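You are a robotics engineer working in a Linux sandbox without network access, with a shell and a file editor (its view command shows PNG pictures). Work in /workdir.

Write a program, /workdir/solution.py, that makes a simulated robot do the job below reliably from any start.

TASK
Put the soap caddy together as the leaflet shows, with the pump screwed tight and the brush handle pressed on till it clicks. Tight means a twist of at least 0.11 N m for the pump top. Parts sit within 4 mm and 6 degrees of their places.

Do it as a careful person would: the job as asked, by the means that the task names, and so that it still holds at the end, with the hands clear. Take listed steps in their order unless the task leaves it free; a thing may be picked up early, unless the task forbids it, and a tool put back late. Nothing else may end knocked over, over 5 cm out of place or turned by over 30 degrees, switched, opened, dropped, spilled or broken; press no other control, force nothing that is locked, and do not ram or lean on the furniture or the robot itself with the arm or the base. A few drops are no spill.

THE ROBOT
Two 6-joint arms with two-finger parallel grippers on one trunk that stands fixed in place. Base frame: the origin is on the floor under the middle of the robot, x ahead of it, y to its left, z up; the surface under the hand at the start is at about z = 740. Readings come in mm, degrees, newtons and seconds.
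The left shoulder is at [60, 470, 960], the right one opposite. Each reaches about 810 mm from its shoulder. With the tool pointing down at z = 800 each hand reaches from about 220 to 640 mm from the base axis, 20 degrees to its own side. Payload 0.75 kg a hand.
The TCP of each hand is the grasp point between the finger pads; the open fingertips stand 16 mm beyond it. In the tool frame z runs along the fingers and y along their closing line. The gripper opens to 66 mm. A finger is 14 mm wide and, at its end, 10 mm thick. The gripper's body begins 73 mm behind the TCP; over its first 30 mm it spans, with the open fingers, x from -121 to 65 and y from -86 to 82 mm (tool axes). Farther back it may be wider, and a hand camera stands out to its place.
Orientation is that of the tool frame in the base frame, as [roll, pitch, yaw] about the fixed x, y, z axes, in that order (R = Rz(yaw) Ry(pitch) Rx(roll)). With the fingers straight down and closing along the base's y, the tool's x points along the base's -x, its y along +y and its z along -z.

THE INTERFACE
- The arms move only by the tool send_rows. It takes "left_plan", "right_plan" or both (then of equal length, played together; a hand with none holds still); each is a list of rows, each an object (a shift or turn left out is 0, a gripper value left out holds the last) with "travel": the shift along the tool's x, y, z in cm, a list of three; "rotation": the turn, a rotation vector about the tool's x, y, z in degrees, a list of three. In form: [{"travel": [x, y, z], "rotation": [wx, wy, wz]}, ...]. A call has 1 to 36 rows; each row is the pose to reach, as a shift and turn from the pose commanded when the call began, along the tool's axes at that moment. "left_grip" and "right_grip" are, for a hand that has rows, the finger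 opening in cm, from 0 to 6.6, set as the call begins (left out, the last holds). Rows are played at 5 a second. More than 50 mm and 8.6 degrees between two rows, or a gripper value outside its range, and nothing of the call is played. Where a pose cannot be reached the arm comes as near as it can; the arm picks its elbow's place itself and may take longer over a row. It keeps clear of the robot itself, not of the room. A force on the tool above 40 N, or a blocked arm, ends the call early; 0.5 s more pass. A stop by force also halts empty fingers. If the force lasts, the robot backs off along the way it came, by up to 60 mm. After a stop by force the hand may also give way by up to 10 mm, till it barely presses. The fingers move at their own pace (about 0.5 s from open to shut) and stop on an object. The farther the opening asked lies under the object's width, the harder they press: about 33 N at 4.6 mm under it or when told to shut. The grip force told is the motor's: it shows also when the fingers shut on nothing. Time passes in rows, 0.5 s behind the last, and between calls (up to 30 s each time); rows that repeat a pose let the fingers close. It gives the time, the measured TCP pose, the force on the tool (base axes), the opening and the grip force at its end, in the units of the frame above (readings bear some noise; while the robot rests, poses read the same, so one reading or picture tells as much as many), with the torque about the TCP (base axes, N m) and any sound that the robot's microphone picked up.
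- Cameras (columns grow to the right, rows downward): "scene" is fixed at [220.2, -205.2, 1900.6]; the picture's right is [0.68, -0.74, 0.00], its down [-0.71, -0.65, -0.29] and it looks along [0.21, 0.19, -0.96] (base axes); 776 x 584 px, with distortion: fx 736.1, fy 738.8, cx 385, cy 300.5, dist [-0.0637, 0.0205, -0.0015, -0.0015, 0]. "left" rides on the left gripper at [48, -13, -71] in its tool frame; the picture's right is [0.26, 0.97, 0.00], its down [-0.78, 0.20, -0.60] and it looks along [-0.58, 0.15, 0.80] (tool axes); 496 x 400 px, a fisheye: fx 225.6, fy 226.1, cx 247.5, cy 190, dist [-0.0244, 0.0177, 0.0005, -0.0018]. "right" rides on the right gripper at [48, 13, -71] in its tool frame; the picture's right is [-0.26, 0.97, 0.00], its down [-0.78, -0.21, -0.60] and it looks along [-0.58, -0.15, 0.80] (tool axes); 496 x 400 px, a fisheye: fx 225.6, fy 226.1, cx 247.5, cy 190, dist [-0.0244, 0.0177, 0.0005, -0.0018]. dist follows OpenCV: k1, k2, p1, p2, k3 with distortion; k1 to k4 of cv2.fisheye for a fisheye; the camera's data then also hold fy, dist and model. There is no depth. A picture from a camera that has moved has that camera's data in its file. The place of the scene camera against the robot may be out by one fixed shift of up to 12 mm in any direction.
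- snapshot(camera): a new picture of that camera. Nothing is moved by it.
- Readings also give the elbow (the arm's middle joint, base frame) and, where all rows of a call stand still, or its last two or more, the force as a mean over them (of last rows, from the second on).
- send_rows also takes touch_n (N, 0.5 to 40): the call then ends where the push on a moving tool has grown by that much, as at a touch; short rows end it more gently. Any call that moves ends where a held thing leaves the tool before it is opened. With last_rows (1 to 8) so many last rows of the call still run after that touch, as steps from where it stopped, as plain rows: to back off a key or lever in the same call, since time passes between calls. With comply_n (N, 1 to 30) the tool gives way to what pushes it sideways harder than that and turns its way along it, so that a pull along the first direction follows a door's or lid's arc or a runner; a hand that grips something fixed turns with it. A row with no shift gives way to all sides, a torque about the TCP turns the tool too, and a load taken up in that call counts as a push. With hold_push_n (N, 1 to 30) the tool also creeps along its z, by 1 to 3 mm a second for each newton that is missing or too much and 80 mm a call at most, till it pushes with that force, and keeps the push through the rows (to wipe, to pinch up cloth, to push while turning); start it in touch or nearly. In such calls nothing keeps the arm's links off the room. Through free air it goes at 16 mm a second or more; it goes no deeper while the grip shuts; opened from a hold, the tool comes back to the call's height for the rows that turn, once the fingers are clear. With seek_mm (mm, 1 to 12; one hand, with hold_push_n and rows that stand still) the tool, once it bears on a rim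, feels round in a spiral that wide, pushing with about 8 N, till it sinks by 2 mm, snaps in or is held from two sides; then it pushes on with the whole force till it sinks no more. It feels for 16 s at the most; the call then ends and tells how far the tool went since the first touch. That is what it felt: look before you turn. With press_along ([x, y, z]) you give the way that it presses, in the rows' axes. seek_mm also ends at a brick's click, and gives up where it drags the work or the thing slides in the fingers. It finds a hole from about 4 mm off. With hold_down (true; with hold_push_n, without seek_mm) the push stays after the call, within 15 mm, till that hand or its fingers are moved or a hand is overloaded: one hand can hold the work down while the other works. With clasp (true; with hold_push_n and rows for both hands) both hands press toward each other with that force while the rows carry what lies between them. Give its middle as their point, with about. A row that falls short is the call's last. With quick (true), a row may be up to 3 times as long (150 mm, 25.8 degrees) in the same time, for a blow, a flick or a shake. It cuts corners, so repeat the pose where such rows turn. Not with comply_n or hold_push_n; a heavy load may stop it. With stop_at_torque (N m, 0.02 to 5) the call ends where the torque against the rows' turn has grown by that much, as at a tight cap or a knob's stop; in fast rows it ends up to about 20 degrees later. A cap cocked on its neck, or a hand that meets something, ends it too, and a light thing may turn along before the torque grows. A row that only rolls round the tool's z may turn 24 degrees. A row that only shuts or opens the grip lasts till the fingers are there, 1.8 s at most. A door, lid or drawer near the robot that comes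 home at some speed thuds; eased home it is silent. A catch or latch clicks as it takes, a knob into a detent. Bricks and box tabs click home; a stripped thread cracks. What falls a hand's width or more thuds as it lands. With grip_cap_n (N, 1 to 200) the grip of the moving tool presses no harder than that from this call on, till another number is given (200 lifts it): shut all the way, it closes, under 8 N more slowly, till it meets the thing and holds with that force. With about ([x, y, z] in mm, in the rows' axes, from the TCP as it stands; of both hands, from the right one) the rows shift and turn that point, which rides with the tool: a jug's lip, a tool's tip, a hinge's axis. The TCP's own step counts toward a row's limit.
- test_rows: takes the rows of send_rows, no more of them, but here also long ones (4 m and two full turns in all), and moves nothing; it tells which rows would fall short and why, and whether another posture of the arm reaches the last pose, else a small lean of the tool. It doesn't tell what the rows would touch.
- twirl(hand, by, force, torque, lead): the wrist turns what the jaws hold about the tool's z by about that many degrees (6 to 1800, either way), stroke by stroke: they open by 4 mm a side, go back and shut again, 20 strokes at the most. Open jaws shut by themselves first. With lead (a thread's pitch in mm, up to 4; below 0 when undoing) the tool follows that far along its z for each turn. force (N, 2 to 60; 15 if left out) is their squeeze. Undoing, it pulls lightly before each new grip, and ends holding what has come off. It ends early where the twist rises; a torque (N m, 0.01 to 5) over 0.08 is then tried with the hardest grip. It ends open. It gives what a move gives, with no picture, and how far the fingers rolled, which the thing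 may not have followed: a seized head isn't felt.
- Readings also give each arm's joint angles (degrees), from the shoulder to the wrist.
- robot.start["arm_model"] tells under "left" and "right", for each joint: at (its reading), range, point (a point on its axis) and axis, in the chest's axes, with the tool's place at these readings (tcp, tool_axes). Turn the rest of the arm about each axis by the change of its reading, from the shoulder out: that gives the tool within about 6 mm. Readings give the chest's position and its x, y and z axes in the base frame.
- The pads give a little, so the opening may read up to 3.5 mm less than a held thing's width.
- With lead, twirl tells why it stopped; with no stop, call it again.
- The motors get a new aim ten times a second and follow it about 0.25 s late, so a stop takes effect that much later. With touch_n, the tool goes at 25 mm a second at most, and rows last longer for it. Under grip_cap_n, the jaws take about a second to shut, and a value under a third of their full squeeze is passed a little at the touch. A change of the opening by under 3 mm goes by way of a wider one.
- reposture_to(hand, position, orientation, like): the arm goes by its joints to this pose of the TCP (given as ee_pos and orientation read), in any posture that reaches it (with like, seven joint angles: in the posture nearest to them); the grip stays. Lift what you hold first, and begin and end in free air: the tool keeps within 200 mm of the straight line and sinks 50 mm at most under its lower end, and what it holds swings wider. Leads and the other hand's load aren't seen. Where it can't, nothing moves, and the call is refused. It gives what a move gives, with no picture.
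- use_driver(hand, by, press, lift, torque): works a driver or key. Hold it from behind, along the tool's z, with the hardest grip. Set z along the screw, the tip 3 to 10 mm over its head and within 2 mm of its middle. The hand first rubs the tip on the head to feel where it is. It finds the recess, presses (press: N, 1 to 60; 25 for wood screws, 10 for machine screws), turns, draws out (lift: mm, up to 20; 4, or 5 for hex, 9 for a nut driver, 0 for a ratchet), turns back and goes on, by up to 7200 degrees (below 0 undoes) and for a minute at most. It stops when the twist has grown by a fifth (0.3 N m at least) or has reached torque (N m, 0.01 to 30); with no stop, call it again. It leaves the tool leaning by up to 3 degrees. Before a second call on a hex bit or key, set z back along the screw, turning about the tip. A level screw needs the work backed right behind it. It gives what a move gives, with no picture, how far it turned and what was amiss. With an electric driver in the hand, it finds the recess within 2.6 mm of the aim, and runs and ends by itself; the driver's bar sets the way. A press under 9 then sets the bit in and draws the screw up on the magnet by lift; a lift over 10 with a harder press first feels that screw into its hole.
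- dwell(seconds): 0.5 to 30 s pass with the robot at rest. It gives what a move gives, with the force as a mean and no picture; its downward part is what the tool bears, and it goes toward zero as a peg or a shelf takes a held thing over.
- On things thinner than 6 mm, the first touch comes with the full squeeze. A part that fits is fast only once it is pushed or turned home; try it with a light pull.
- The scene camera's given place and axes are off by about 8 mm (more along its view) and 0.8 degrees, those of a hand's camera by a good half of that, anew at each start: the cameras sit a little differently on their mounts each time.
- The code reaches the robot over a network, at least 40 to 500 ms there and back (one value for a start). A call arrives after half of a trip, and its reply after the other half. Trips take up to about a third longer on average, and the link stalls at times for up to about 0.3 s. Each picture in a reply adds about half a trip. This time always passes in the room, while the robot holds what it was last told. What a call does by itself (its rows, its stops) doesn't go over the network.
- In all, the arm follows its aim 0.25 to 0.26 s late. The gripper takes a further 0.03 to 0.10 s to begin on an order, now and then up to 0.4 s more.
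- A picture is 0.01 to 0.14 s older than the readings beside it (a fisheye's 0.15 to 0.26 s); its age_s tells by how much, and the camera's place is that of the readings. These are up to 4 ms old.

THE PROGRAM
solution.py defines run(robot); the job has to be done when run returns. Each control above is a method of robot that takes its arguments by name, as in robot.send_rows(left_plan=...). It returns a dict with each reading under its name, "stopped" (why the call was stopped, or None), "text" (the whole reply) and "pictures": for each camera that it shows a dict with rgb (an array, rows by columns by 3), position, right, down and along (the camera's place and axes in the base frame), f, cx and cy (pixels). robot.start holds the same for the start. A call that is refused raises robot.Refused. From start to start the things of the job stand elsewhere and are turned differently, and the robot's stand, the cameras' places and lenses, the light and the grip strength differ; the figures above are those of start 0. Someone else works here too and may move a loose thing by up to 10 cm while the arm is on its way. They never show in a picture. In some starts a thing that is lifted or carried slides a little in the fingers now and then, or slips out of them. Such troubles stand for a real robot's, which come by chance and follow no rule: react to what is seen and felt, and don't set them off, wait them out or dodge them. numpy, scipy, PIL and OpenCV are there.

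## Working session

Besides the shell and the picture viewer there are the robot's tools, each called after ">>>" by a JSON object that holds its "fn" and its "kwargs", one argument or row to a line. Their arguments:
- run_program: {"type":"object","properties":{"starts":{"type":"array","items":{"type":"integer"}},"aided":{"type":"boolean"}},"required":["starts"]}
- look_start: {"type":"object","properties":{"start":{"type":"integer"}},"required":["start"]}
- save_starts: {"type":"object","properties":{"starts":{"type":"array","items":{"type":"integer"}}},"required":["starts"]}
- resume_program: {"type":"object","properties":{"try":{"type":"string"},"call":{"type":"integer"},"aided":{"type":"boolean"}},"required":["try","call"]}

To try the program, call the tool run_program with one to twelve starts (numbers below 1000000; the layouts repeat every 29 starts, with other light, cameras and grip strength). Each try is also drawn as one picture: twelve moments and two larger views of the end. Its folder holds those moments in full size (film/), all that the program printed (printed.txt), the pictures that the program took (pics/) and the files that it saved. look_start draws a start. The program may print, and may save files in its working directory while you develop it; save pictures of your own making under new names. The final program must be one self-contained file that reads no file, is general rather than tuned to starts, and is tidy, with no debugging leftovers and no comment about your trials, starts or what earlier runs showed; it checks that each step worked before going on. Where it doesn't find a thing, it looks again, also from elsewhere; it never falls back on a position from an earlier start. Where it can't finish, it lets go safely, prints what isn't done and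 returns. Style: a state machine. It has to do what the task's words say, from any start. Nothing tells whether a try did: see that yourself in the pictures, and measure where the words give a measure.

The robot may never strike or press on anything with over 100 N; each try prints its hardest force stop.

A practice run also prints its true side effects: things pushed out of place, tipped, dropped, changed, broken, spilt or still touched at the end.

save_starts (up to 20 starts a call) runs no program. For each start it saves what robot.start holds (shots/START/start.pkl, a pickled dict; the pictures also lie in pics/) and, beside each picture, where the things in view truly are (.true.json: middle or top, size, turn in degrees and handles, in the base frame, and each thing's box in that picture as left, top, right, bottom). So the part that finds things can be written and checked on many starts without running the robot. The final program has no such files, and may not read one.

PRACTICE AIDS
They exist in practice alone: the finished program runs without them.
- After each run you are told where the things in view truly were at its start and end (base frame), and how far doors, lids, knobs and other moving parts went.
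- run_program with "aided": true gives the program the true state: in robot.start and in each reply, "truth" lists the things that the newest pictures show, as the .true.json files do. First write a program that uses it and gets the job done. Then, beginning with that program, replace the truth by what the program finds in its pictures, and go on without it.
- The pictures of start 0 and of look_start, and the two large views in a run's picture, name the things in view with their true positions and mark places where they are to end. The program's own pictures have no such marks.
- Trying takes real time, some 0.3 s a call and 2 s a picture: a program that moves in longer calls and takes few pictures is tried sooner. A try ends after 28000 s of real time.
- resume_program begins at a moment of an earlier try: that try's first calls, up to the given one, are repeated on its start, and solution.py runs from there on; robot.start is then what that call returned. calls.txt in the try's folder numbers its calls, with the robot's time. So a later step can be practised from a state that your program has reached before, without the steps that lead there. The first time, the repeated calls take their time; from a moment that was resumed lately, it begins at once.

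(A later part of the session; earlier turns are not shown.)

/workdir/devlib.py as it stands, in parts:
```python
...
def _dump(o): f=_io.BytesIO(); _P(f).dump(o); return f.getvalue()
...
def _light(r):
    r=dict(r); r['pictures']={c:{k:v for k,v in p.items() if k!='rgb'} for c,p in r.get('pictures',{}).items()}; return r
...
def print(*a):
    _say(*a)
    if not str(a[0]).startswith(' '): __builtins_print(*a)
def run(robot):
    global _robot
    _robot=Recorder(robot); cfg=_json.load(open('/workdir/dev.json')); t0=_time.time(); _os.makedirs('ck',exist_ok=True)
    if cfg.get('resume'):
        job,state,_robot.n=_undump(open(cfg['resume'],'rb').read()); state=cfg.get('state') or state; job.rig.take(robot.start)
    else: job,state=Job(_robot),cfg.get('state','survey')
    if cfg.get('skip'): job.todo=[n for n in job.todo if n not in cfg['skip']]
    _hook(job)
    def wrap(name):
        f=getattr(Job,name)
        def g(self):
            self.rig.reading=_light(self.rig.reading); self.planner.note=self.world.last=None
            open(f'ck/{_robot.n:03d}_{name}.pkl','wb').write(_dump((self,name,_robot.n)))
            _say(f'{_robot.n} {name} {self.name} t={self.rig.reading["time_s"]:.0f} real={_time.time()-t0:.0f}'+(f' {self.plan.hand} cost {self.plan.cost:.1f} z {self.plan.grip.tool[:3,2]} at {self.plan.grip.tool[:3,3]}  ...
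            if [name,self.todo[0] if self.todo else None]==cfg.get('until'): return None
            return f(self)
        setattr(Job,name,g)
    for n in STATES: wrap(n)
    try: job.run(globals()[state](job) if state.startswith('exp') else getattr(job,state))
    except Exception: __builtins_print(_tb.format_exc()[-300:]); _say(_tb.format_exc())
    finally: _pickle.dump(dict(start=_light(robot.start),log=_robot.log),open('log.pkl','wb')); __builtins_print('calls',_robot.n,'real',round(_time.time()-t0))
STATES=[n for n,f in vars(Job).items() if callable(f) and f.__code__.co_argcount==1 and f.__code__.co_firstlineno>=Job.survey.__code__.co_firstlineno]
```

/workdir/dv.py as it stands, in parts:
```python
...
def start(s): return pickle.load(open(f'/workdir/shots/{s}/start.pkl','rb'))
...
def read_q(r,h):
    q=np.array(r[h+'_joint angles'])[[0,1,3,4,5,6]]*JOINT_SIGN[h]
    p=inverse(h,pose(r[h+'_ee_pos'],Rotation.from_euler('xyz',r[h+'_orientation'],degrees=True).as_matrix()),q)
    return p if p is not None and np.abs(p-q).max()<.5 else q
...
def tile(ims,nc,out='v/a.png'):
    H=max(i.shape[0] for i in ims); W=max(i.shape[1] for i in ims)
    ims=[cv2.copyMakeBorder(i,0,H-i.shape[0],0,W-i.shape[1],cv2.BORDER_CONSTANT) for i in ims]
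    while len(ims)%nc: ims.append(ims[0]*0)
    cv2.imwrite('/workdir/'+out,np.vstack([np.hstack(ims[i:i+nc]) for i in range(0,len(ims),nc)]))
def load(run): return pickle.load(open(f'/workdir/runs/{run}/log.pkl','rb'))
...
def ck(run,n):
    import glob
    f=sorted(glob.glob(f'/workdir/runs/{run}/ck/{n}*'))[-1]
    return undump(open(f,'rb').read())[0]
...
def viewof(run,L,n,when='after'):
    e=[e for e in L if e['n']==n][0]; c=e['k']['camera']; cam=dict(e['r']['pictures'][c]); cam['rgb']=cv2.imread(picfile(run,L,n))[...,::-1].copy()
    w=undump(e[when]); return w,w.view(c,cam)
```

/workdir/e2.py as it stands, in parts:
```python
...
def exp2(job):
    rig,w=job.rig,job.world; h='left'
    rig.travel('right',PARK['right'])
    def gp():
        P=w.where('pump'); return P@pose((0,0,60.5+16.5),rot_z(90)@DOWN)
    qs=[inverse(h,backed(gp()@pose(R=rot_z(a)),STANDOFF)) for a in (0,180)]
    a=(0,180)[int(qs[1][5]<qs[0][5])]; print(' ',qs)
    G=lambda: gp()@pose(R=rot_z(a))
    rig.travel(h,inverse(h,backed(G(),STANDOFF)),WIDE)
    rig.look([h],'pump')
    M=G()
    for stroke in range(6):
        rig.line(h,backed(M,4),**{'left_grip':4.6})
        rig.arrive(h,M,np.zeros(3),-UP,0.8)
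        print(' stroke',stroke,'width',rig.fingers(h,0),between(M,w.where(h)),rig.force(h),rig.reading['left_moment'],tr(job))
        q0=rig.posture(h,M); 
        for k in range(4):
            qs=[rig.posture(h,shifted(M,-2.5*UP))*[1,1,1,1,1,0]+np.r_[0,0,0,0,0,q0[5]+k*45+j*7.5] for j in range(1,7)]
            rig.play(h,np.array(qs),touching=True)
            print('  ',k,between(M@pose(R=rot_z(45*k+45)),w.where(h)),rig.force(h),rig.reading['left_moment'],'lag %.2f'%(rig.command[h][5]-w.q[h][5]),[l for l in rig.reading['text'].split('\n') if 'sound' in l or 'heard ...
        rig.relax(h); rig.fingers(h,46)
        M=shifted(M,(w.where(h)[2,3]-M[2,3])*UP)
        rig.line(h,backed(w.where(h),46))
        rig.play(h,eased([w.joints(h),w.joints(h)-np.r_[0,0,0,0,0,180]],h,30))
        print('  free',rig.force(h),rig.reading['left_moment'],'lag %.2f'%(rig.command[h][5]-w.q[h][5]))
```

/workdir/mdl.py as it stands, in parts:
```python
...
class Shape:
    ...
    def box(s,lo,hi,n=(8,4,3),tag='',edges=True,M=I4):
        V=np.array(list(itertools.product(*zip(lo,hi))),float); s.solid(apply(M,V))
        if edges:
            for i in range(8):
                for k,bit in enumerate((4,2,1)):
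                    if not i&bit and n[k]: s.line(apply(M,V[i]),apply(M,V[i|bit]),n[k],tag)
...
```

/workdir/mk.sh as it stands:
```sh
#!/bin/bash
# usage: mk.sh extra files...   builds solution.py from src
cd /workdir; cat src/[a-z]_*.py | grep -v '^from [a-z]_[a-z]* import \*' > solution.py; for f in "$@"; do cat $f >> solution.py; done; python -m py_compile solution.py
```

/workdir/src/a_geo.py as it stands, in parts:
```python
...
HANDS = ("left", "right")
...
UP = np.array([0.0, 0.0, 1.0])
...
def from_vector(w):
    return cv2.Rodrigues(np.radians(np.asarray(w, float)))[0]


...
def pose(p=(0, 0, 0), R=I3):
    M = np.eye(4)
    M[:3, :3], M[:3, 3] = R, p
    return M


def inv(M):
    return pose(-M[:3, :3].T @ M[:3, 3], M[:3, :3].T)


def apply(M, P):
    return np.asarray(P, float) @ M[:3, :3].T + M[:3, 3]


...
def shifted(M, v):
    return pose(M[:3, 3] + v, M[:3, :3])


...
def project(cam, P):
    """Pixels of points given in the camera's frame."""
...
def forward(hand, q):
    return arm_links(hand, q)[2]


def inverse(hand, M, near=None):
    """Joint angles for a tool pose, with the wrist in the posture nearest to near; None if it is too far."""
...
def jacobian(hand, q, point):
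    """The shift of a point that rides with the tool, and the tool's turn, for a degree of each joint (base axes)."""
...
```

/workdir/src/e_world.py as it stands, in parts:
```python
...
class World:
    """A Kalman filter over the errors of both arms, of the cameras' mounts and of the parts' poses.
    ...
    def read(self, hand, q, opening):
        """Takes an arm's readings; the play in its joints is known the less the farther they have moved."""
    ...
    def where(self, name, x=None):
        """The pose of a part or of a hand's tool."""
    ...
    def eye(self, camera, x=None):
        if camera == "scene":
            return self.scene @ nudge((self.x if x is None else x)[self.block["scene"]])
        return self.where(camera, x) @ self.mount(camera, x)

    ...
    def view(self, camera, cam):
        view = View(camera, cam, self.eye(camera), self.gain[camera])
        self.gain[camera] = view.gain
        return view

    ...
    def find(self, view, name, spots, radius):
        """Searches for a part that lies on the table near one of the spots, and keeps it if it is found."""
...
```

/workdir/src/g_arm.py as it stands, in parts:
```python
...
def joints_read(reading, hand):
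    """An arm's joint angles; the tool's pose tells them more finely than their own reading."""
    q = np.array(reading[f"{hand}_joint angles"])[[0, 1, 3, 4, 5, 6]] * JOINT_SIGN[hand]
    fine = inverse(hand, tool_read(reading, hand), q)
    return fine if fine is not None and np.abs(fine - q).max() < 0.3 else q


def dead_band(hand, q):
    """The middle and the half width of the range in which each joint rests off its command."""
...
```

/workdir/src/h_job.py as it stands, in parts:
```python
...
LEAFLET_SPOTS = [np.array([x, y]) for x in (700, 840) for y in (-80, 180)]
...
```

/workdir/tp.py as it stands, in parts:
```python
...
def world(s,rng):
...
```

```bash
cd /workdir && cat runs/021_start8/trace.txt
```

```text
  [array([-44.6,   2.6, 110.8,  -0.7,  66.8, 150.9]), array([-44.6,   2.6, 110.8,  -0.7,  66.8, -29.1])]
   look 209 left 1.3s pump 0.78/2 frame 0.68/4 dish 0.91/1 rail 1.00/1 p2 0.93/2 p1 0.88/5
    arrive [-0.7  0.1 -1.2] [-0.9  0.7  1.8  0.6 -1.9  0.6]
 stroke 0 width 29.0 [ 0.7 -0.1  1.5  0.   0.  -0. ] [ 0.1 -0.3  3.3] [0.05, 0.05, -0.03] {'bottle': ([303.0, 222.0, 813.0], 165.0), 'pump': ([313.0, 219.0, 856.0], 73.0)}
   0 [-1.  -0.4  1.7  0.1 -0.4 -0.6] [-0.6  1.   5.1] [-0.01, 0.15, -0.02] lag 0.51 [] {'bottle': ([305.0, 220.0, 813.0], 155.0), 'pump': ([309.0, 211.0, 856.0], 29.0)}
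   1 [-1.1 -0.1  1.9 -0.  -0.2 -0. ] [0.3 0.8 2.9] [0.01, 0.1, 0.01] lag 0.25 [] {'bottle': ([304.0, 220.0, 813.0], 153.0), 'pump': ([300.0, 210.0, 856.0], -17.0)}
   2 [-0.4  0.8  2.  -0.2  0.1  0.1] [ 0.  -0.5  0.2] [-0.01, 0.07, 0.05] lag 0.24 [] {'bottle': ([304.0, 220.0, 814.0], 120.0), 'pump': ([294.0, 216.0, 856.0], -62.0)}
   3 [ 0.9  0.7  2.1 -0.   0.2 -0.1] [1.  0.1 0.1] [0.25, 0.15, 0.02] lag 0.48 [] {'bottle': ([305.0, 221.0, 814.0], 76.0), 'pump': ([294.0, 224.0, 856.0], -107.0)}
  free [ 0.2  1.2 -0.9] [0.01, 0.02, 0.03] lag -0.07
    arrive [-0.3 -0.7  0.4] [-1.1 -0.1 -0.8 -0.1  0.7 -2.2]
 stroke 1 width 28.9 [ 0.3 -0.5 -0.   0.  -0.  -0.2] [ 0.5 -1.   3.8] [0.21, 0.01, 0.0] {'bottle': ([306.0, 220.0, 813.0], 76.0), 'pump': ([296.0, 224.0, 855.0], -106.0)}
   0 [-0.7  0.7  0.8 -0.2 -0.1 -0.5] [-0.7  0.9  8.5] [0.15, 0.19, 0.08] lag 0.92 [] {'bottle': ([306.0, 220.0, 813.0], 76.0), 'pump': ([301.0, 229.0, 855.0], -151.0)}
   1 [ 0.7  2.   0.9 -0.2 -0.3 -0.6] [1.7 0.  8.8] [0.04, 0.28, 0.1] lag 0.44 [] {'bottle': ([305.0, 220.0, 813.0], 76.0), 'pump': ([308.0, 230.0, 855.0], 164.0)}
   2 [ 0.7  0.9  1.  -0.2  0.2 -0.3] [ 0.6 -0.7  6.3] [-0.06, 0.13, 0.07] lag 0.74 [] {'bottle': ([303.0, 221.0, 813.0], 76.0), 'pump': ([311.0, 226.0, 855.0], 118.0)}
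   3 [ 0.8  1.1  1.3 -0.3  0.1 -0.6] [ 1.  -1.3  6.2] [-0.07, 0.05, 0.06] lag 0.81 [] {'bottle': ([302.0, 221.0, 813.0], 73.0), 'pump': ([311.0, 219.0, 854.0], 74.0)}
  free [-0.4  2.  -1.4] [-0.07, -0.09, -0.03] lag -0.37
    arrive [ 1.4  0.6 -0.3] [ 2.1  3.3 -4.   0.4  4.3 -2.9]
    arrive [-0.8  0.3 -1.3] [-1.3  0.2  2.8  1.5 -3.   2.3]
    arrive [-0.2  0.4 -0. ] [-0.3  0.6 -0.8  1.   2.5  2.2]
 stroke 2 width 28.7 [ 0.5  0.   0.1 -0.1  0.2  0.4] [-0.1  0.2  2.5] [0.1, -0.02, -0.01] {'bottle': ([303.0, 222.0, 813.0], 73.0), 'pump': ([314.0, 219.0, 854.0], 74.0)}
   0 [-1.  -0.5  0.8 -0.  -0.2 -0.2] [0.7 0.4 5.9] [0.02, 0.06, 0.03] lag 0.22 [] {'bottle': ([304.0, 221.0, 813.0], 72.0), 'pump': ([309.0, 212.0, 853.0], 30.0)}
   1 [-1.9  0.8  0.9 -0.3 -0.3 -0.7] [-0.6  0.2  7.8] [-0.05, 0.18, 0.05] lag 0.66 [] {'bottle': ([304.0, 220.0, 813.0], 69.0), 'pump': ([301.0, 210.0, 853.0], -15.0)}
   2 [-0.3  1.4  1.2 -0.4  0.  -0.6] [ 0.6 -0.8  6.7] [-0.09, 0.14, 0.07] lag 0.57 [] {'bottle': ([304.0, 220.0, 813.0], 68.0), 'pump': ([294.0, 215.0, 853.0], -60.0)}
   3 [ 0.3  1.6  1.2 -0.3  0.2 -0.3] [-1.1  0.6  2.4] [-0.05, 0.04, -0.01] lag 0.36 [] {'bottle': ([304.0, 221.0, 813.0], 57.0), 'pump': ([293.0, 224.0, 853.0], -105.0)}
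  free [-0.6 -0.5 -0.3] [-0.09, -0.1, -0.05] lag -0.41
    arrive [-0.5  0.9 -1. ] [ 0.1 -0.6  3.1  0.6 -2.8  0.2]
    arrive [ 0.2 -0.5  0.9] [-0.2  0.3 -2.4 -0.4  3.  -2. ]
 stroke 3 width 29.0 [-0.3 -0.5 -0.5  0.   0.1  0.2] [ 0.6 -0.5  4.5] [0.2, 0.03, 0.03] {'bottle': ([305.0, 221.0, 813.0], 57.0), 'pump': ([295.0, 224.0, 852.0], -105.0)}
   0 [-1.8 -0.   0.2  0.1 -0.4 -0.6] [ 0.2 -0.3  7.5] [-0.1, 0.06, 0.07] lag 0.60 [] {'bottle': ([305.0, 220.0, 813.0], 56.0), 'pump': ([300.0, 229.0, 852.0], -149.0)}
   1 [-1.4  0.8  0.3 -0.2 -0.2 -0.5] [-0.8 -1.   7.6] [-0.11, 0.18, 0.02] lag 0.62 [] {'bottle': ([305.0, 220.0, 813.0], 55.0), 'pump': ([307.0, 230.0, 852.0], 166.0)}
   2 [-0.3  1.7  0.6 -0.4  0.   0.1] [ 1.  -0.4 10.4] [0.15, 0.3, 0.05] lag 0.10 [] {'bottle': ([304.0, 220.0, 813.0], 54.0), 'pump': ([312.0, 225.0, 852.0], 120.0)}
   3 [ 0.7  1.4  0.5 -0.3  0.2 -0.6] [ 1.8 -0.7  7.1] [-0.03, 0.17, 0.06] lag 0.69 [] {'bottle': ([304.0, 220.0, 813.0], 53.0), 'pump': ([313.0, 218.0, 852.0], 76.0)}
  free [-1.3  0.2 -0.8] [-0.03, -0.1, -0.01] lag -0.18
    arrive [ 0.  -0.6 -1.3] [-0.   1.5  0.9 -1.4 -3.6  0.2]
 stroke 4 width 29.1 [-0.1 -0.7  1.6 -0.1 -0.1 -0.2] [ 0.5 -0.8  3.2] [0.18, 0.14, 0.05] {'bottle': ([306.0, 220.0, 813.0], 54.0), 'pump': ([316.0, 218.0, 851.0], 76.0)}
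   0 [ 0.1  0.1  1.5 -0.   0.  -0.3] [ 1.2 -0.7 -0.4] [0.03, 0.01, -0.04] lag 0.38 [] {'bottle': ([305.0, 220.0, 813.0], 19.0), 'pump': ([310.0, 211.0, 851.0], 31.0)}
   1 [-0.3  0.9  1.3 -0.2 -0.1 -0.3] [ 0.8 -1.2 -0.6] [0.03, 0.05, -0.01] lag 0.29 [] {'bottle': ([304.0, 220.0, 813.0], -26.0), 'pump': ([301.0, 209.0, 851.0], -14.0)}
   2 [ 0.6  1.3  1.2 -0.3  0.1 -0.5] [-0.5 -0.1 -0.1] [-0.05, 0.07, -0.01] lag 0.60 [] {'bottle': ([304.0, 220.0, 813.0], -71.0), 'pump': ([294.0, 215.0, 851.0], -59.0)}
   3 [ 1.1  1.1  1.3 -0.2  0.3 -0.3] [-0.5 -0.4  5.7] [-0.14, 0.14, 0.06] lag 0.34 [] {'bottle': ([303.0, 221.0, 813.0], -86.0), 'pump': ([292.0, 224.0, 851.0], -104.0)}
  free [-0.2 -1.  -1.9] [-0.12, -0.02, -0.01] lag -0.23
    arrive [-0.5 -0.1 -0.3] [-0.3  0.7 -0.4 -0.6  1.2 -0.5]
 stroke 5 width 28.8 [ 0.3 -0.3  0.7 -0.  -0.1  0.1] [ 0.3 -0.6  5.5] [0.3, 0.1, 0.01] {'bottle': ([305.0, 221.0, 813.0], -86.0), 'pump': ([295.0, 224.0, 851.0], -104.0)}
   0 [-0.7  0.3  1.  -0.  -0.   0.3] [-1.6  1.6  5.1] [0.1, 0.06, 0.01] lag -0.19 [] {'bottle': ([305.0, 220.0, 813.0], -87.0), 'pump': ([300.0, 229.0, 850.0], -149.0)}
   1 [-0.1  1.5  1.5 -0.3 -0.1 -0. ] [ 1.4 -1.2  3.8] [0.04, 0.06, 0.03] lag -0.01 [] {'bottle': ([305.0, 220.0, 813.0], -89.0), 'pump': ([307.0, 230.0, 850.0], 166.0)}
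   2 [ 0.8  1.3  1.6 -0.5 -0.  -0.3] [ 0.9 -0.9  4.4] [-0.05, 0.08, 0.0] lag 0.06 [] {'bottle': ([304.0, 220.0, 813.0], -90.0), 'pump': ([312.0, 226.0, 850.0], 121.0)}
   3 [ 0.9  0.9  1.4 -0.1  0.3 -0.2] [ 0.5 -0.9  1.7] [-0.15, -0.02, 0.01] lag 0.43 [] {'bottle': ([303.0, 222.0, 813.0], -116.0), 'pump': ([312.0, 220.0, 850.0], 76.0)}
  free [-0.8 -0.9  0.3] [0.1, 0.04, 0.0] lag -0.70
```

```bash
cd /workdir && python - <<'E'
s=open('devlib.py').read()
s=s.replace("    finally: _pickle","    finally: job.rig.reading=_light(job.rig.reading); job.planner.note=job.world.last=None; open(f'ck/{_robot.n:03d}_zend.pkl','wb').write(_dump((job,'choose',_robot.n))); _pickle")
open('devlib.py','w').write(s)
s=open('e2.py').read()
s=s.replace("range(6):\n        rig.line","range(8):\n        rig.line").replace("-2.5*UP","-(6+(k*45+j*7.5)/120)*UP").replace("M=shifted(M,(w.where(h)[2,3]-M[2,3])*UP)","M=shifted(M,-1.5*UP*(stroke<5))")
open('e2.py','w').write(s)
E
./mk.sh devlib.py e2.py
```

```text
(no output)
```

>>> {"fn": "resume_program", "kwargs": {
  "try": "020_start8",
  "call": 206,
  "aided": true
}}

```text
start 8: the program ran to its end; ended at 748 s after 134 calls; force stops 0; side effects: none; picture: runs/022_start8/film.png
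truly, at the start (base frame, mm): drip dish middle [321.0, 153.0, 758.0], turned -88.0 degrees; bamboo grid middle [500.0, 186.0, 744.0], turned -19.0 degrees; caddy frame middle [553.0, 380.0, 770.0], turned 68.0 degrees; bamboo partition middle [572.0, -37.0, 785.0], turned -98.0 degrees; bamboo partition middle [566.0, -82.0, 785.0], turned -98.0 degrees; soap bottle middle [460.0, 72.0, 795.0], turned -165.0 degrees; brush head middle [385.0, -110.0, 761.0], turned -102.0 degrees; cloth rail middle [374.0, 393.0, 747.0], turned -99.0 degrees; pump top middle [410.0, 10.0, 756.0], turned -38.0 degrees; brush handle middle [289.0, -18.0, 767.0], turned -117.0 degrees; parts stand middle [565.0, -87.0, 781.0], turned -98.0 degrees; teal mailer left inner wall middle [313.0, -306.0, 741.0], turned to 0.0 degrees (shut 90.0, open 0.0); hose nozzle middle [405.0, 540.0, 762.0], turned -90.0 degrees; teal mailer left wall top middle [313.0, -340.0, 741.0], turned to 0.0 degrees (shut 90.0, open 0.0); check valve middle [300.0, 517.0, 754.0], turned -90.0 degrees; teal mailer left outer wall middle [313.0, -375.0, 741.0], turned to -0.0 degrees (shut 90.0, open 0.0)
truly, at the end (base frame, mm): drip dish middle [321.0, 153.0, 758.0], turned -88.0 degrees; bamboo grid middle [307.0, 154.0, 754.0], turned -89.0 degrees; caddy frame middle [307.0, 152.0, 788.0], turned -88.0 degrees; bamboo partition middle [308.0, 112.0, 795.0], turned -88.0 degrees; bamboo partition middle [305.0, 193.0, 795.0], turned -88.0 degrees; soap bottle middle [306.0, 219.0, 813.0], turned 168.0 degrees; brush head middle [385.0, -110.0, 761.0], turned -102.0 degrees; cloth rail middle [374.0, 393.0, 747.0], turned -99.0 degrees; pump top middle [316.0, 217.0, 847.0], turned 76.0 degrees;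 brush handle middle [289.0, -18.0, 767.0], turned -117.0 degrees; teal mailer middle [313.0, -500.0, 741.0], turned -90.0 degrees; teal mailer front wall middle [223.0, -500.0, 741.0], turned to 0.0 degrees (shut 90.0, open 0.0); teal mailer left outer wall middle [313.0, -375.0, 741.0], turned to -0.0 degrees (shut 90.0, open 0.0); teal mailer back wall middle [404.0, -500.0, 741.0], turned to -0.0 degrees (shut 90.0, open 0.0); teal mailer left front ear middle [224.0, -384.0, 741.0], turned to -0.0 degrees (shut 90.0, open 0.0); teal mailer left wall top middle [313.0, -340.0, 741.0], turned to 0.0 degrees (shut 90.0, open 0.0)
truly, parts that move: teal mailer left inner wall turns from 90 (shut) to 0 (open) degrees: 0 at the start, 0 to 0 on the way, 0 at the end; teal mailer left wall top turns from 90 (shut) to 0 (open) degrees: 0 at the start, 0 to 0 on the way, 0 at the end; teal mailer left outer wall turns from 90 (shut) to 0 (open) degrees: -0 at the start, -0 to -0 on the way, -0 at the end; teal mailer front wall turns from 90 (shut) to 0 (open) degrees: 0 at the start, 0 to 0 on the way, 0 at the end; teal mailer back wall turns from 90 (shut) to 0 (open) degrees: -0 at the start, -0 to -0 on the way, -0 at the end; teal mailer left front ear turns from 90 (shut) to 0 (open) degrees: -0 at the start, -0 to -0 on the way, -0 at the end
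calls 340 real 204
```

```bash
cd /workdir && grep -v arrive runs/022_start8/trace.txt | sed "s/'bottle'/b/;s/'pump'/p/;s/\.0,/,/g"
```

```text
  [array([-44.6,   2.6, 110.8,  -0.7,  66.8, 150.9]), array([-44.6,   2.6, 110.8,  -0.7,  66.8, -29.1])]
   look 209 left 0.9s pump 0.79/2 frame 0.69/4 dish 0.90/1 rail 0.99/0
 stroke 0 width 29.0 [ 0.9  0.5  1.3 -0.  -0.   0.5] [-0.   0.1  2.6] [0.07, -0.06, 0.01] {b: ([303, 223, 813.0], 165.0), p: ([313, 220, 856.0], 73.0)}
   0 [-1.9  0.7  2.  -0.1 -0.8 -0.6] [-1.7  1.  15.6] [0.04, 0.29, 0.08] lag 0.51 [] {b: ([305, 221, 813.0], 160.0), p: ([310, 212, 855.0], 29.0)}
   1 [-0.3  1.8  2.6 -0.5 -0.3 -0.6] [ 0.   0.1 12.4] [-0.04, 0.3, 0.08] lag 0.57 [] {b: ([305, 221, 813.0], 158.0), p: ([302, 211, 855.0], -17.0)}
   2 [ 0.9  1.7  3.1 -0.7  0.1 -0.6] [ 0.5 -0.1 11.5] [0.13, 0.3, 0.1] lag 0.56 [] {b: ([305, 221, 813.0], 156.0), p: ([296, 216, 855.0], -62.0)}
   3 [ 1.7  1.2  3.4 -0.4  0.4 -0.4] [ 1.   0.2 12.7] [0.02, 0.21, 0.06] lag 0.41 [] {b: ([305, 221, 813.0], 155.0), p: ([294, 224, 854.0], -107.0)}
  free [0.4 0.  0.3] [-0.04, 0.01, -0.01] lag -0.14
 stroke 1 width 29.0 [-0.5 -0.5  0.5 -0.1 -0.   0.1] [ 0.4 -0.6  3.9] [0.2, 0.04, -0.02] {b: ([306, 221, 813.0], 155.0), p: ([296, 224, 855.0], -107.0)}
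   0 [-2.1  1.3  1.4  0.  -0.8 -0.1] [-1.3  2.8 14.4] [-0.12, 0.08, 0.05] lag -0.16 [] {b: ([307, 220, 813.0], 154.0), p: ([302, 229, 854.0], -152.0)}
   1 [-0.4  2.4  1.7 -0.6 -0.4 -0.3] [-1.4  3.6 14.8] [-0.15, 0.16, 0.05] lag 0.31 [] {b: ([306, 220, 813.0], 154.0), p: ([308, 229, 854.0], 164.0)}
   2 [ 1.4  2.3  1.9 -0.8 -0.  -0.3] [-0.3  1.6 15. ] [0.17, 0.28, 0.06] lag 0.14 [] {b: ([305, 220, 813.0], 153.0), p: ([313, 225, 854.0], 119.0)}
   3 [ 3.5  1.8  2.2 -0.5  0.9 -0.5] [ 1.  -0.4 12.2] [0, 0.12, 0.07] lag 0.71 [] {b: ([305, 220, 813.0], 152.0), p: ([314, 217, 854.0], 74.0)}
  free [-0.2  0.4 -1.2] [-0.07, -0.04, 0.03] lag -0.19
 stroke 2 width 28.9 [-0.2  0.5  0.5  0.  -0.1  0. ] [-0.4  0.4  3. ] [-0.15, -0.19, 0.0] {b: ([306, 221, 813.0], 151.0), p: ([316, 219, 853.0], 73.0)}
   0 [-2.7  1.1  1.3 -0.1 -0.8 -0.6] [-0.7  1.  13.6] [-0.17, 0.17, 0.08] lag 0.47 [] {b: ([306, 220, 813.0], 149.0), p: ([312, 210, 853.0], 29.0)}
   1 [-0.   3.9  2.1 -0.9 -0.4 -0.9] [-1.2  2.2 15.9] [-0.12, 0.31, 0.04] lag 0.82 [] {b: ([307, 220, 813.0], 147.0), p: ([304, 209, 852.0], -16.0)}
   2 [ 2.5  3.1  2.4 -1.   0.2 -0.3] [ 0.5  0.1 13. ] [-0.14, 0.07, 0.01] lag 0.06 [] {b: ([306, 220, 813.0], 146.0), p: ([296, 215, 852.0], -62.0)}
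   3 [ 2.8  2.   2.4 -0.6  0.8 -0.2] [ 0.4  0.8 12.5] [0.08, 0.16, 0.02] lag 0.27 [] {b: ([305, 220, 813.0], 146.0), p: ([294, 223, 852.0], -107.0)}
  free [-0.6  0.  -1.2] [-0.08, -0.03, 0.01] lag 0.24
 stroke 3 width 28.8 [0.3 0.7 0.5 0.2 0.  0.2] [ 0.2 -0.3  3.4] [0.14, 0.01, -0.02] {b: ([307, 221, 813.0], 146.0), p: ([297, 225, 852.0], -107.0)}
   0 [-1.3  1.3  1.4 -0.2 -0.6 -0.6] [-1.9  2.6 13.8] [-0.14, 0.25, 0.06] lag 0.75 [] {b: ([307, 219, 813.0], 146.0), p: ([302, 228, 851.0], -151.0)}
   1 [ 1.3  3.   1.8 -0.6 -0.3 -0.7] [-0.5  2.2 15.1] [-0.12, 0.19, 0.01] lag 0.45 [] {b: ([307, 220, 813.0], 145.0), p: ([309, 229, 851.0], 164.0)}
   2 [ 2.7  2.2  1.9 -0.8  0.1 -0.3] [ 0.4  0.5 12.8] [0.14, 0.27, 0.06] lag 0.08 [] {b: ([305, 220, 813.0], 145.0), p: ([313, 225, 851.0], 118.0)}
   3 [ 3.3  1.2  2.2 -0.7  0.6 -0.2] [ 0.7 -0.1 13.4] [0.2, 0.23, -0.01] lag 0.02 [] {b: ([304, 220, 813.0], 144.0), p: ([313, 218, 851.0], 73.0)}
  free [-0.7  1.7 -0.9] [0.03, 0.11, 0.02] lag -0.23
 stroke 4 width 29.0 [ 0.3  0.2  0.4 -0.1  0.1  0. ] [ 0.2 -0.2  4.1] [0.16, -0.02, 0.0] {b: ([306, 221, 813.0], 143.0), p: ([316, 218, 850.0], 73.0)}
   0 [-1.6  1.5  1.2 -0.1 -0.5 -0.9] [-1.1  2.1 13.9] [-0.13, 0.24, 0.08] lag 0.80 [] {b: ([307, 220, 813.0], 143.0), p: ([312, 210, 850.0], 29.0)}
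   1 [ 0.3  2.7  1.6 -0.5 -0.2 -0.9] [-1.1  1.6 13.9] [-0.02, 0.38, 0.08] lag 0.75 [] {b: ([306, 220, 813.0], 142.0), p: ([303, 209, 849.0], -16.0)}
   2 [ 2.   2.2  1.9 -0.6  0.1 -0. ] [ 1.4  0.7 13.5] [0.05, 0.18, 0.06] lag -0.16 [] {b: ([305, 220, 813.0], 142.0), p: ([294, 215, 849.0], -62.0)}
   3 [ 3.8  1.1  2.1 -0.5  0.7 -0.5] [ 0.2 -0.6 13.8] [0.1, 0.25, 0.02] lag 0.24 [] {b: ([305, 221, 813.0], 141.0), p: ([294, 224, 849.0], -107.0)}
  free [-0.7 -0.9 -0.8] [-0.01, 0, 0.0] lag 0.26
 stroke 5 width 28.9 [-0.  -0.6 -0.8 -0.2  0.1  0.2] [ 0.1 -0.8  3.4] [0.12, 0.03, 0.0] {b: ([306, 221, 813.0], 141.0), p: ([296, 224, 849.0], -107.0)}
   0 [-2.   2.3 -0.   0.1 -0.8 -0.9] [-2.2  2.9 18.4] [-0.07, 0.26, 0.09] lag 0.47 [] {b: ([308, 220, 813.0], 140.0), p: ([303, 228, 848.0], -151.0)}
   1 [ 0.7  3.1  0.5 -0.6 -0.4 -0.5] [-0.1  1.  15.2] [0.01, 0.37, 0.07] lag 0.34 [] {b: ([307, 220, 813.0], 139.0), p: ([309, 229, 848.0], 163.0)}
   2 [ 3.4  3.   0.9 -1.1  0.3 -0.7] [ 0.9  2.6 16.2] [0.06, 0.26, 0.05] lag 0.56 [] {b: ([306, 220, 813.0], 139.0), p: ([315, 225, 848.0], 118.0)}
   3 [ 3.9  1.3  1.4 -0.6  1.  -0.3] [ 0.4 -0.7 14.4] [0.15, 0.22, 0.08] lag 0.43 [] {b: ([305, 220, 813.0], 138.0), p: ([314, 218, 848.0], 73.0)}
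  free [-0.2  0.4 -0.8] [0.05, 0.09, 0.03] lag -0.18
 stroke 6 width 29.1 [-0.   0.2 -0.5 -0.1  0.1  0. ] [ 0.7 -0.3  3.6] [0.2, 0.03, 0.0] {b: ([307, 221, 813.0], 138.0), p: ([317, 218, 848.0], 73.0)}
   0 [-1.7  1.9  0.5 -0.  -0.5 -1.4] [-2.5  5.  15.4] [-0.18, 0.02, 0.15] lag 1.19 [] {b: ([307, 220, 813.0], 115.0), p: ([313, 210, 847.0], 29.0)}
   1 [ 0.5  3.7  0.7 -0.5 -0.7 -1.9] [ 0.3  2.8 13.7] [0.13, 0.32, 0.17] lag 1.20 [] {b: ([307, 219, 813.0], 77.0), p: ([304, 209, 847.0], -15.0)}
   2 [ 2.7  3.1  0.9 -0.9  0.2 -1.2] [ 0.3  2.6 15.4] [0, 0.19, 0.22] lag 0.96 [] {b: ([305, 220, 813.0], 31.0), p: ([296, 214, 847.0], -61.0)}
   3 [ 3.   3.   0.8 -0.7  0.7 -1.1] [-1.1  0.5 15.3] [-0.03, 0.15, 0.13] lag 1.05 [] {b: ([303, 220, 813.0], -14.0), p: ([292, 223, 847.0], -106.0)}
  free [-0.4  0.6 -1.5] [-0.1, 0.01, -0.03] lag -0.06
 stroke 7 width 28.9 [ 0.4 -0.4  0.3  0.2 -0.   0.1] [ 0.6 -0.9  4.2] [0.2, 0.05, 0.0] {b: ([303, 221, 813.0], -14.0), p: ([293, 224, 847.0], -105.0)}
   0 [-2.8  1.   0.9 -0.2 -0.8 -0.7] [-0.1  1.2 14.6] [0.08, 0.19, 0.12] lag 0.72 [] {b: ([306, 220, 813.0], -58.0), p: ([301, 229, 847.0], -149.0)}
   1 [-1.6  3.2  1.  -0.7 -0.7 -1.8] [-0.5  1.1 15.4] [0.04, 0.37, 0.26] lag 1.54 [] {b: ([307, 219, 813.0], -101.0), p: ([309, 230, 847.0], 167.0)}
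   2 [ 1.1  3.4  1.  -1.1  0.3 -1. ] [ 0.   1.6 14.8] [0.07, 0.15, 0.12] lag 1.07 [] {b: ([306, 219, 813.0], -147.0), p: ([315, 225, 847.0], 121.0)}
   3 [ 2.8  2.1  1.3 -0.6  0.8 -1. ] [ 0.  -0.5 12.5] [-0.01, 0.1, 0.13] lag 1.01 [] {b: ([305, 220, 813.0], 168.0), p: ([315, 217, 847.0], 76.0)}
  free [-0.3  1.6 -1.4] [-0.06, -0.02, 0.04] lag -0.09
```

```bash
cd /workdir && cat > ks.py <<'E'
from dv import *
rows=[]
for R,c0,n0 in (('021_start8','020_start8','206'),('022_start8','020_start8','206'),('018_start8','018_start8','003'),('020_start8','018_start8','169')):
    job=ck(c0,n0); C={h:forward(h,job.rig.command[h]) for h in HANDS}
    for e in load(R)['log']:
        if e['n']<=int(n0) or e['name']!='send_rows': continue
        for h in HANDS:
            p=e['k'].get(h+'_plan')
            if not p: continue
            C[h]=C[h]@pose(np.array(p[-1]['travel'])*10,from_vector(p[-1]['rotation']))
            r=e['r']; q=joints_read(r,h); qc=inverse(h,C[h],q)
            J=jacobian(h,q,forward(h,q)[:3,3]); F=np.array(r[h+'_wrist_force']); Mo=np.array(r[h+'_moment'])
            tau=-(np.degrees(J[:3]).T@F/1000+J[3:].T@Mo)
            mid=dead_band(h,q)[0]
            rows.append(np.r_[qc-q+mid,tau,F,abs(q[4]),h=='left',mid])
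A=np.array(rows); A=A[A[:,15]>25]; print(len(A))
for j in range(6):
    X_=np.c_[A[:,6+j],np.ones(len(A)),A[:,17+j]]; k=np.linalg.lstsq(X_,A[:,j],rcond=None)[0]; print(j+1,'deg/Nm',k,'K',1/k[0],'res',np.std(X_@k-A[:,j]),'tau sd',A[:,6+j].std())
import matplotlib
E
python ks.py 2>&1 | head -8
```

```text
273
1 deg/Nm [ 0.29 -0.06  0.  ] K 3.4182495295727944 res 0.24160964607098812 tau sd 0.39199781316018256
2 deg/Nm [ 0.25 -0.59  0.54] K 3.9925264723560665 res 0.3979161560382167 tau sd 1.7259734548833732
3 deg/Nm [ 0.23 -0.06  0.4 ] K 4.3103624374515 res 0.30839405612985726 tau sd 1.228122123299165
4 deg/Nm [0.32 0.04 0.27] K 3.1066797213857416 res 0.18650406705518657 tau sd 0.15836311663946856
5 deg/Nm [ 0.25 -0.05 -0.06] K 4.032525010994593 res 0.23447369400733972 tau sd 0.4364975101967778
6 deg/Nm [ 5.23 -0.    0.  ] K 0.19122824316917003 res 0.29401472505863613 tau sd 0.04103734459977934
Traceback (most recent call last):
```

```bash
cd /workdir && python - <<'E'
import cv2,numpy as np
a=cv2.imread('runs/020_start8/pics/'+sorted(__import__('os').listdir('runs/020_start8/pics'))[0].replace('.json','.png'))
from dv import *
# rectify the leaflet from several scene pictures
ims=[]
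for s in (0,21,13):
    d=start(s); w=World(d['pictures']['scene'])
    for h in HANDS: w.read(h,read_q(d,h),66)
    v=w.view('scene',d['pictures']['scene'])
    if not w.find(v,'leaflet',LEAFLET_SPOTS,140): continue
    u,t=np.meshgrid(np.linspace(-210,210,1260),np.linspace(1,0,900))
    P=np.stack([u,142*t,264*t],-1); uv=project(v.cam,apply(inv(w.eye('scene'))@w.where('leaflet'),P)).astype(np.float32)
    ims.append(cv2.remap(v.cam['rgb'][...,::-1],uv[...,0],uv[...,1],cv2.INTER_CUBIC)[300:])
tile(ims[:2],1)
E
ls v | head -50
```

```text
a.png
b.png
m0.png
m1.png
m2.png
s0.png
s1.png
s12.png
```

View /workdir/v/a.png

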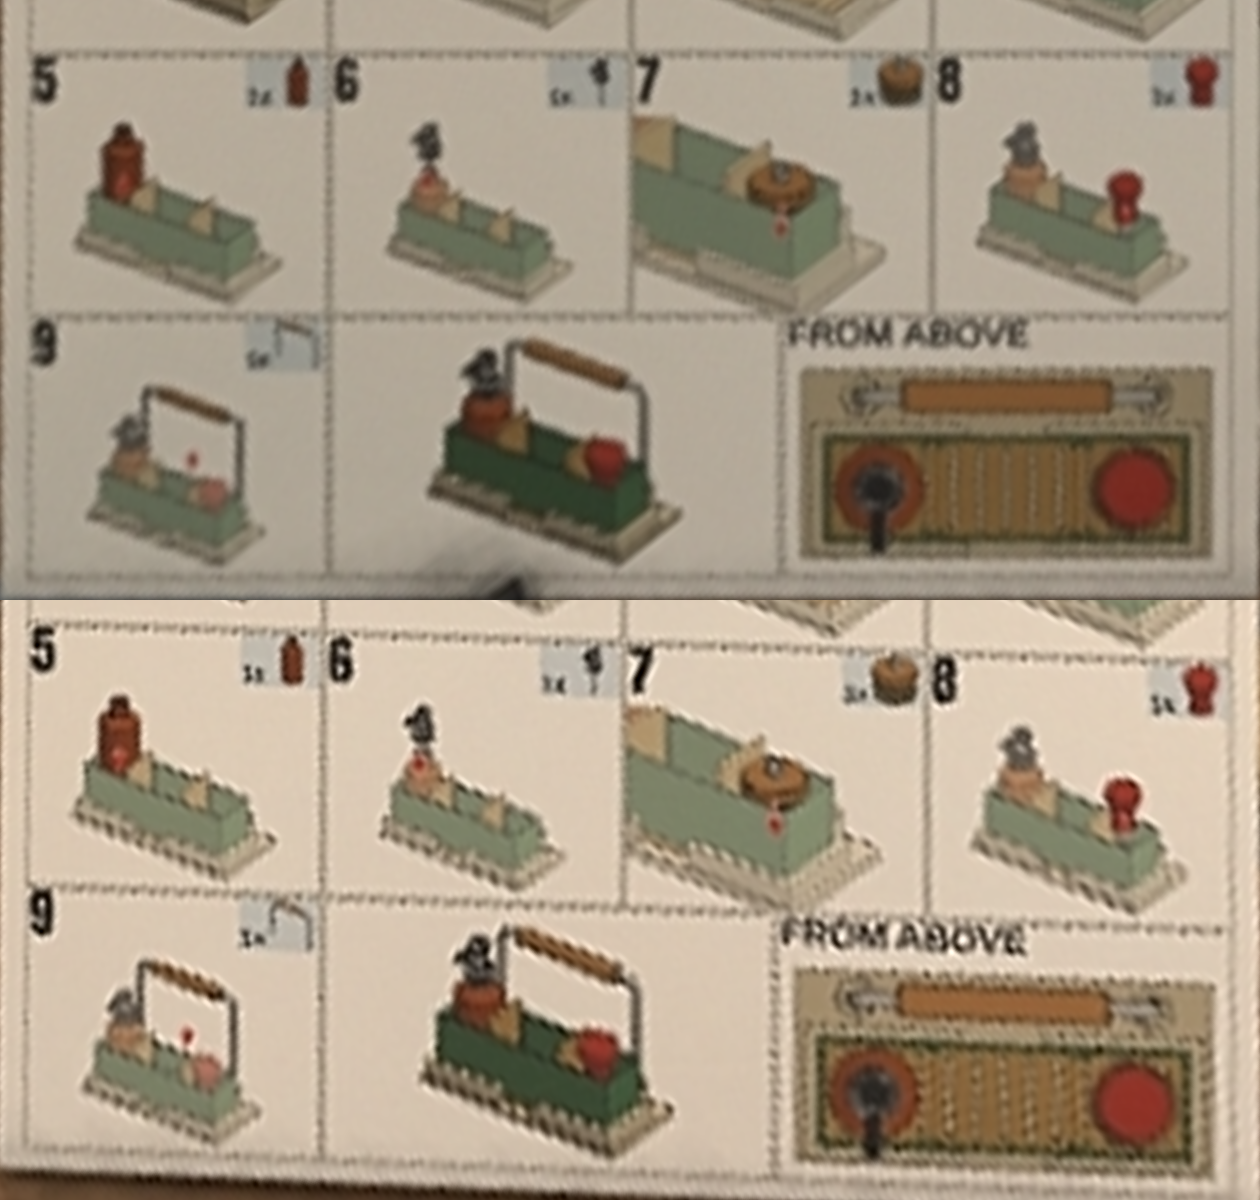

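```bash
cd /workdir && export OMP_NUM_THREADS=1 OPENBLAS_NUM_THREADS=1 && python - <<'E'
from dv import *
ims=[]
for s in range(29):
    d=start(s); w=World(d['pictures']['scene'])
    for h in HANDS: w.read(h,read_q(d,h),66)
    v=w.view('scene',d['pictures']['scene'])
    if not w.find(v,'leaflet',LEAFLET_SPOTS,140): print('no',s); continue
    u,t=np.meshgrid(np.linspace(-210,210,400),np.linspace(.62,0,180))
    P=np.stack([u,142*t,264*t],-1); uv=project(v.cam,apply(inv(w.eye('scene'))@w.where('leaflet'),P)).astype(np.float32)
    ims.append(cv2.remap(v.cam['rgb'][...,::-1],uv[...,0],uv[...,1],cv2.INTER_CUBIC))
tile(ims,4)
E
```

```text
no 8
```

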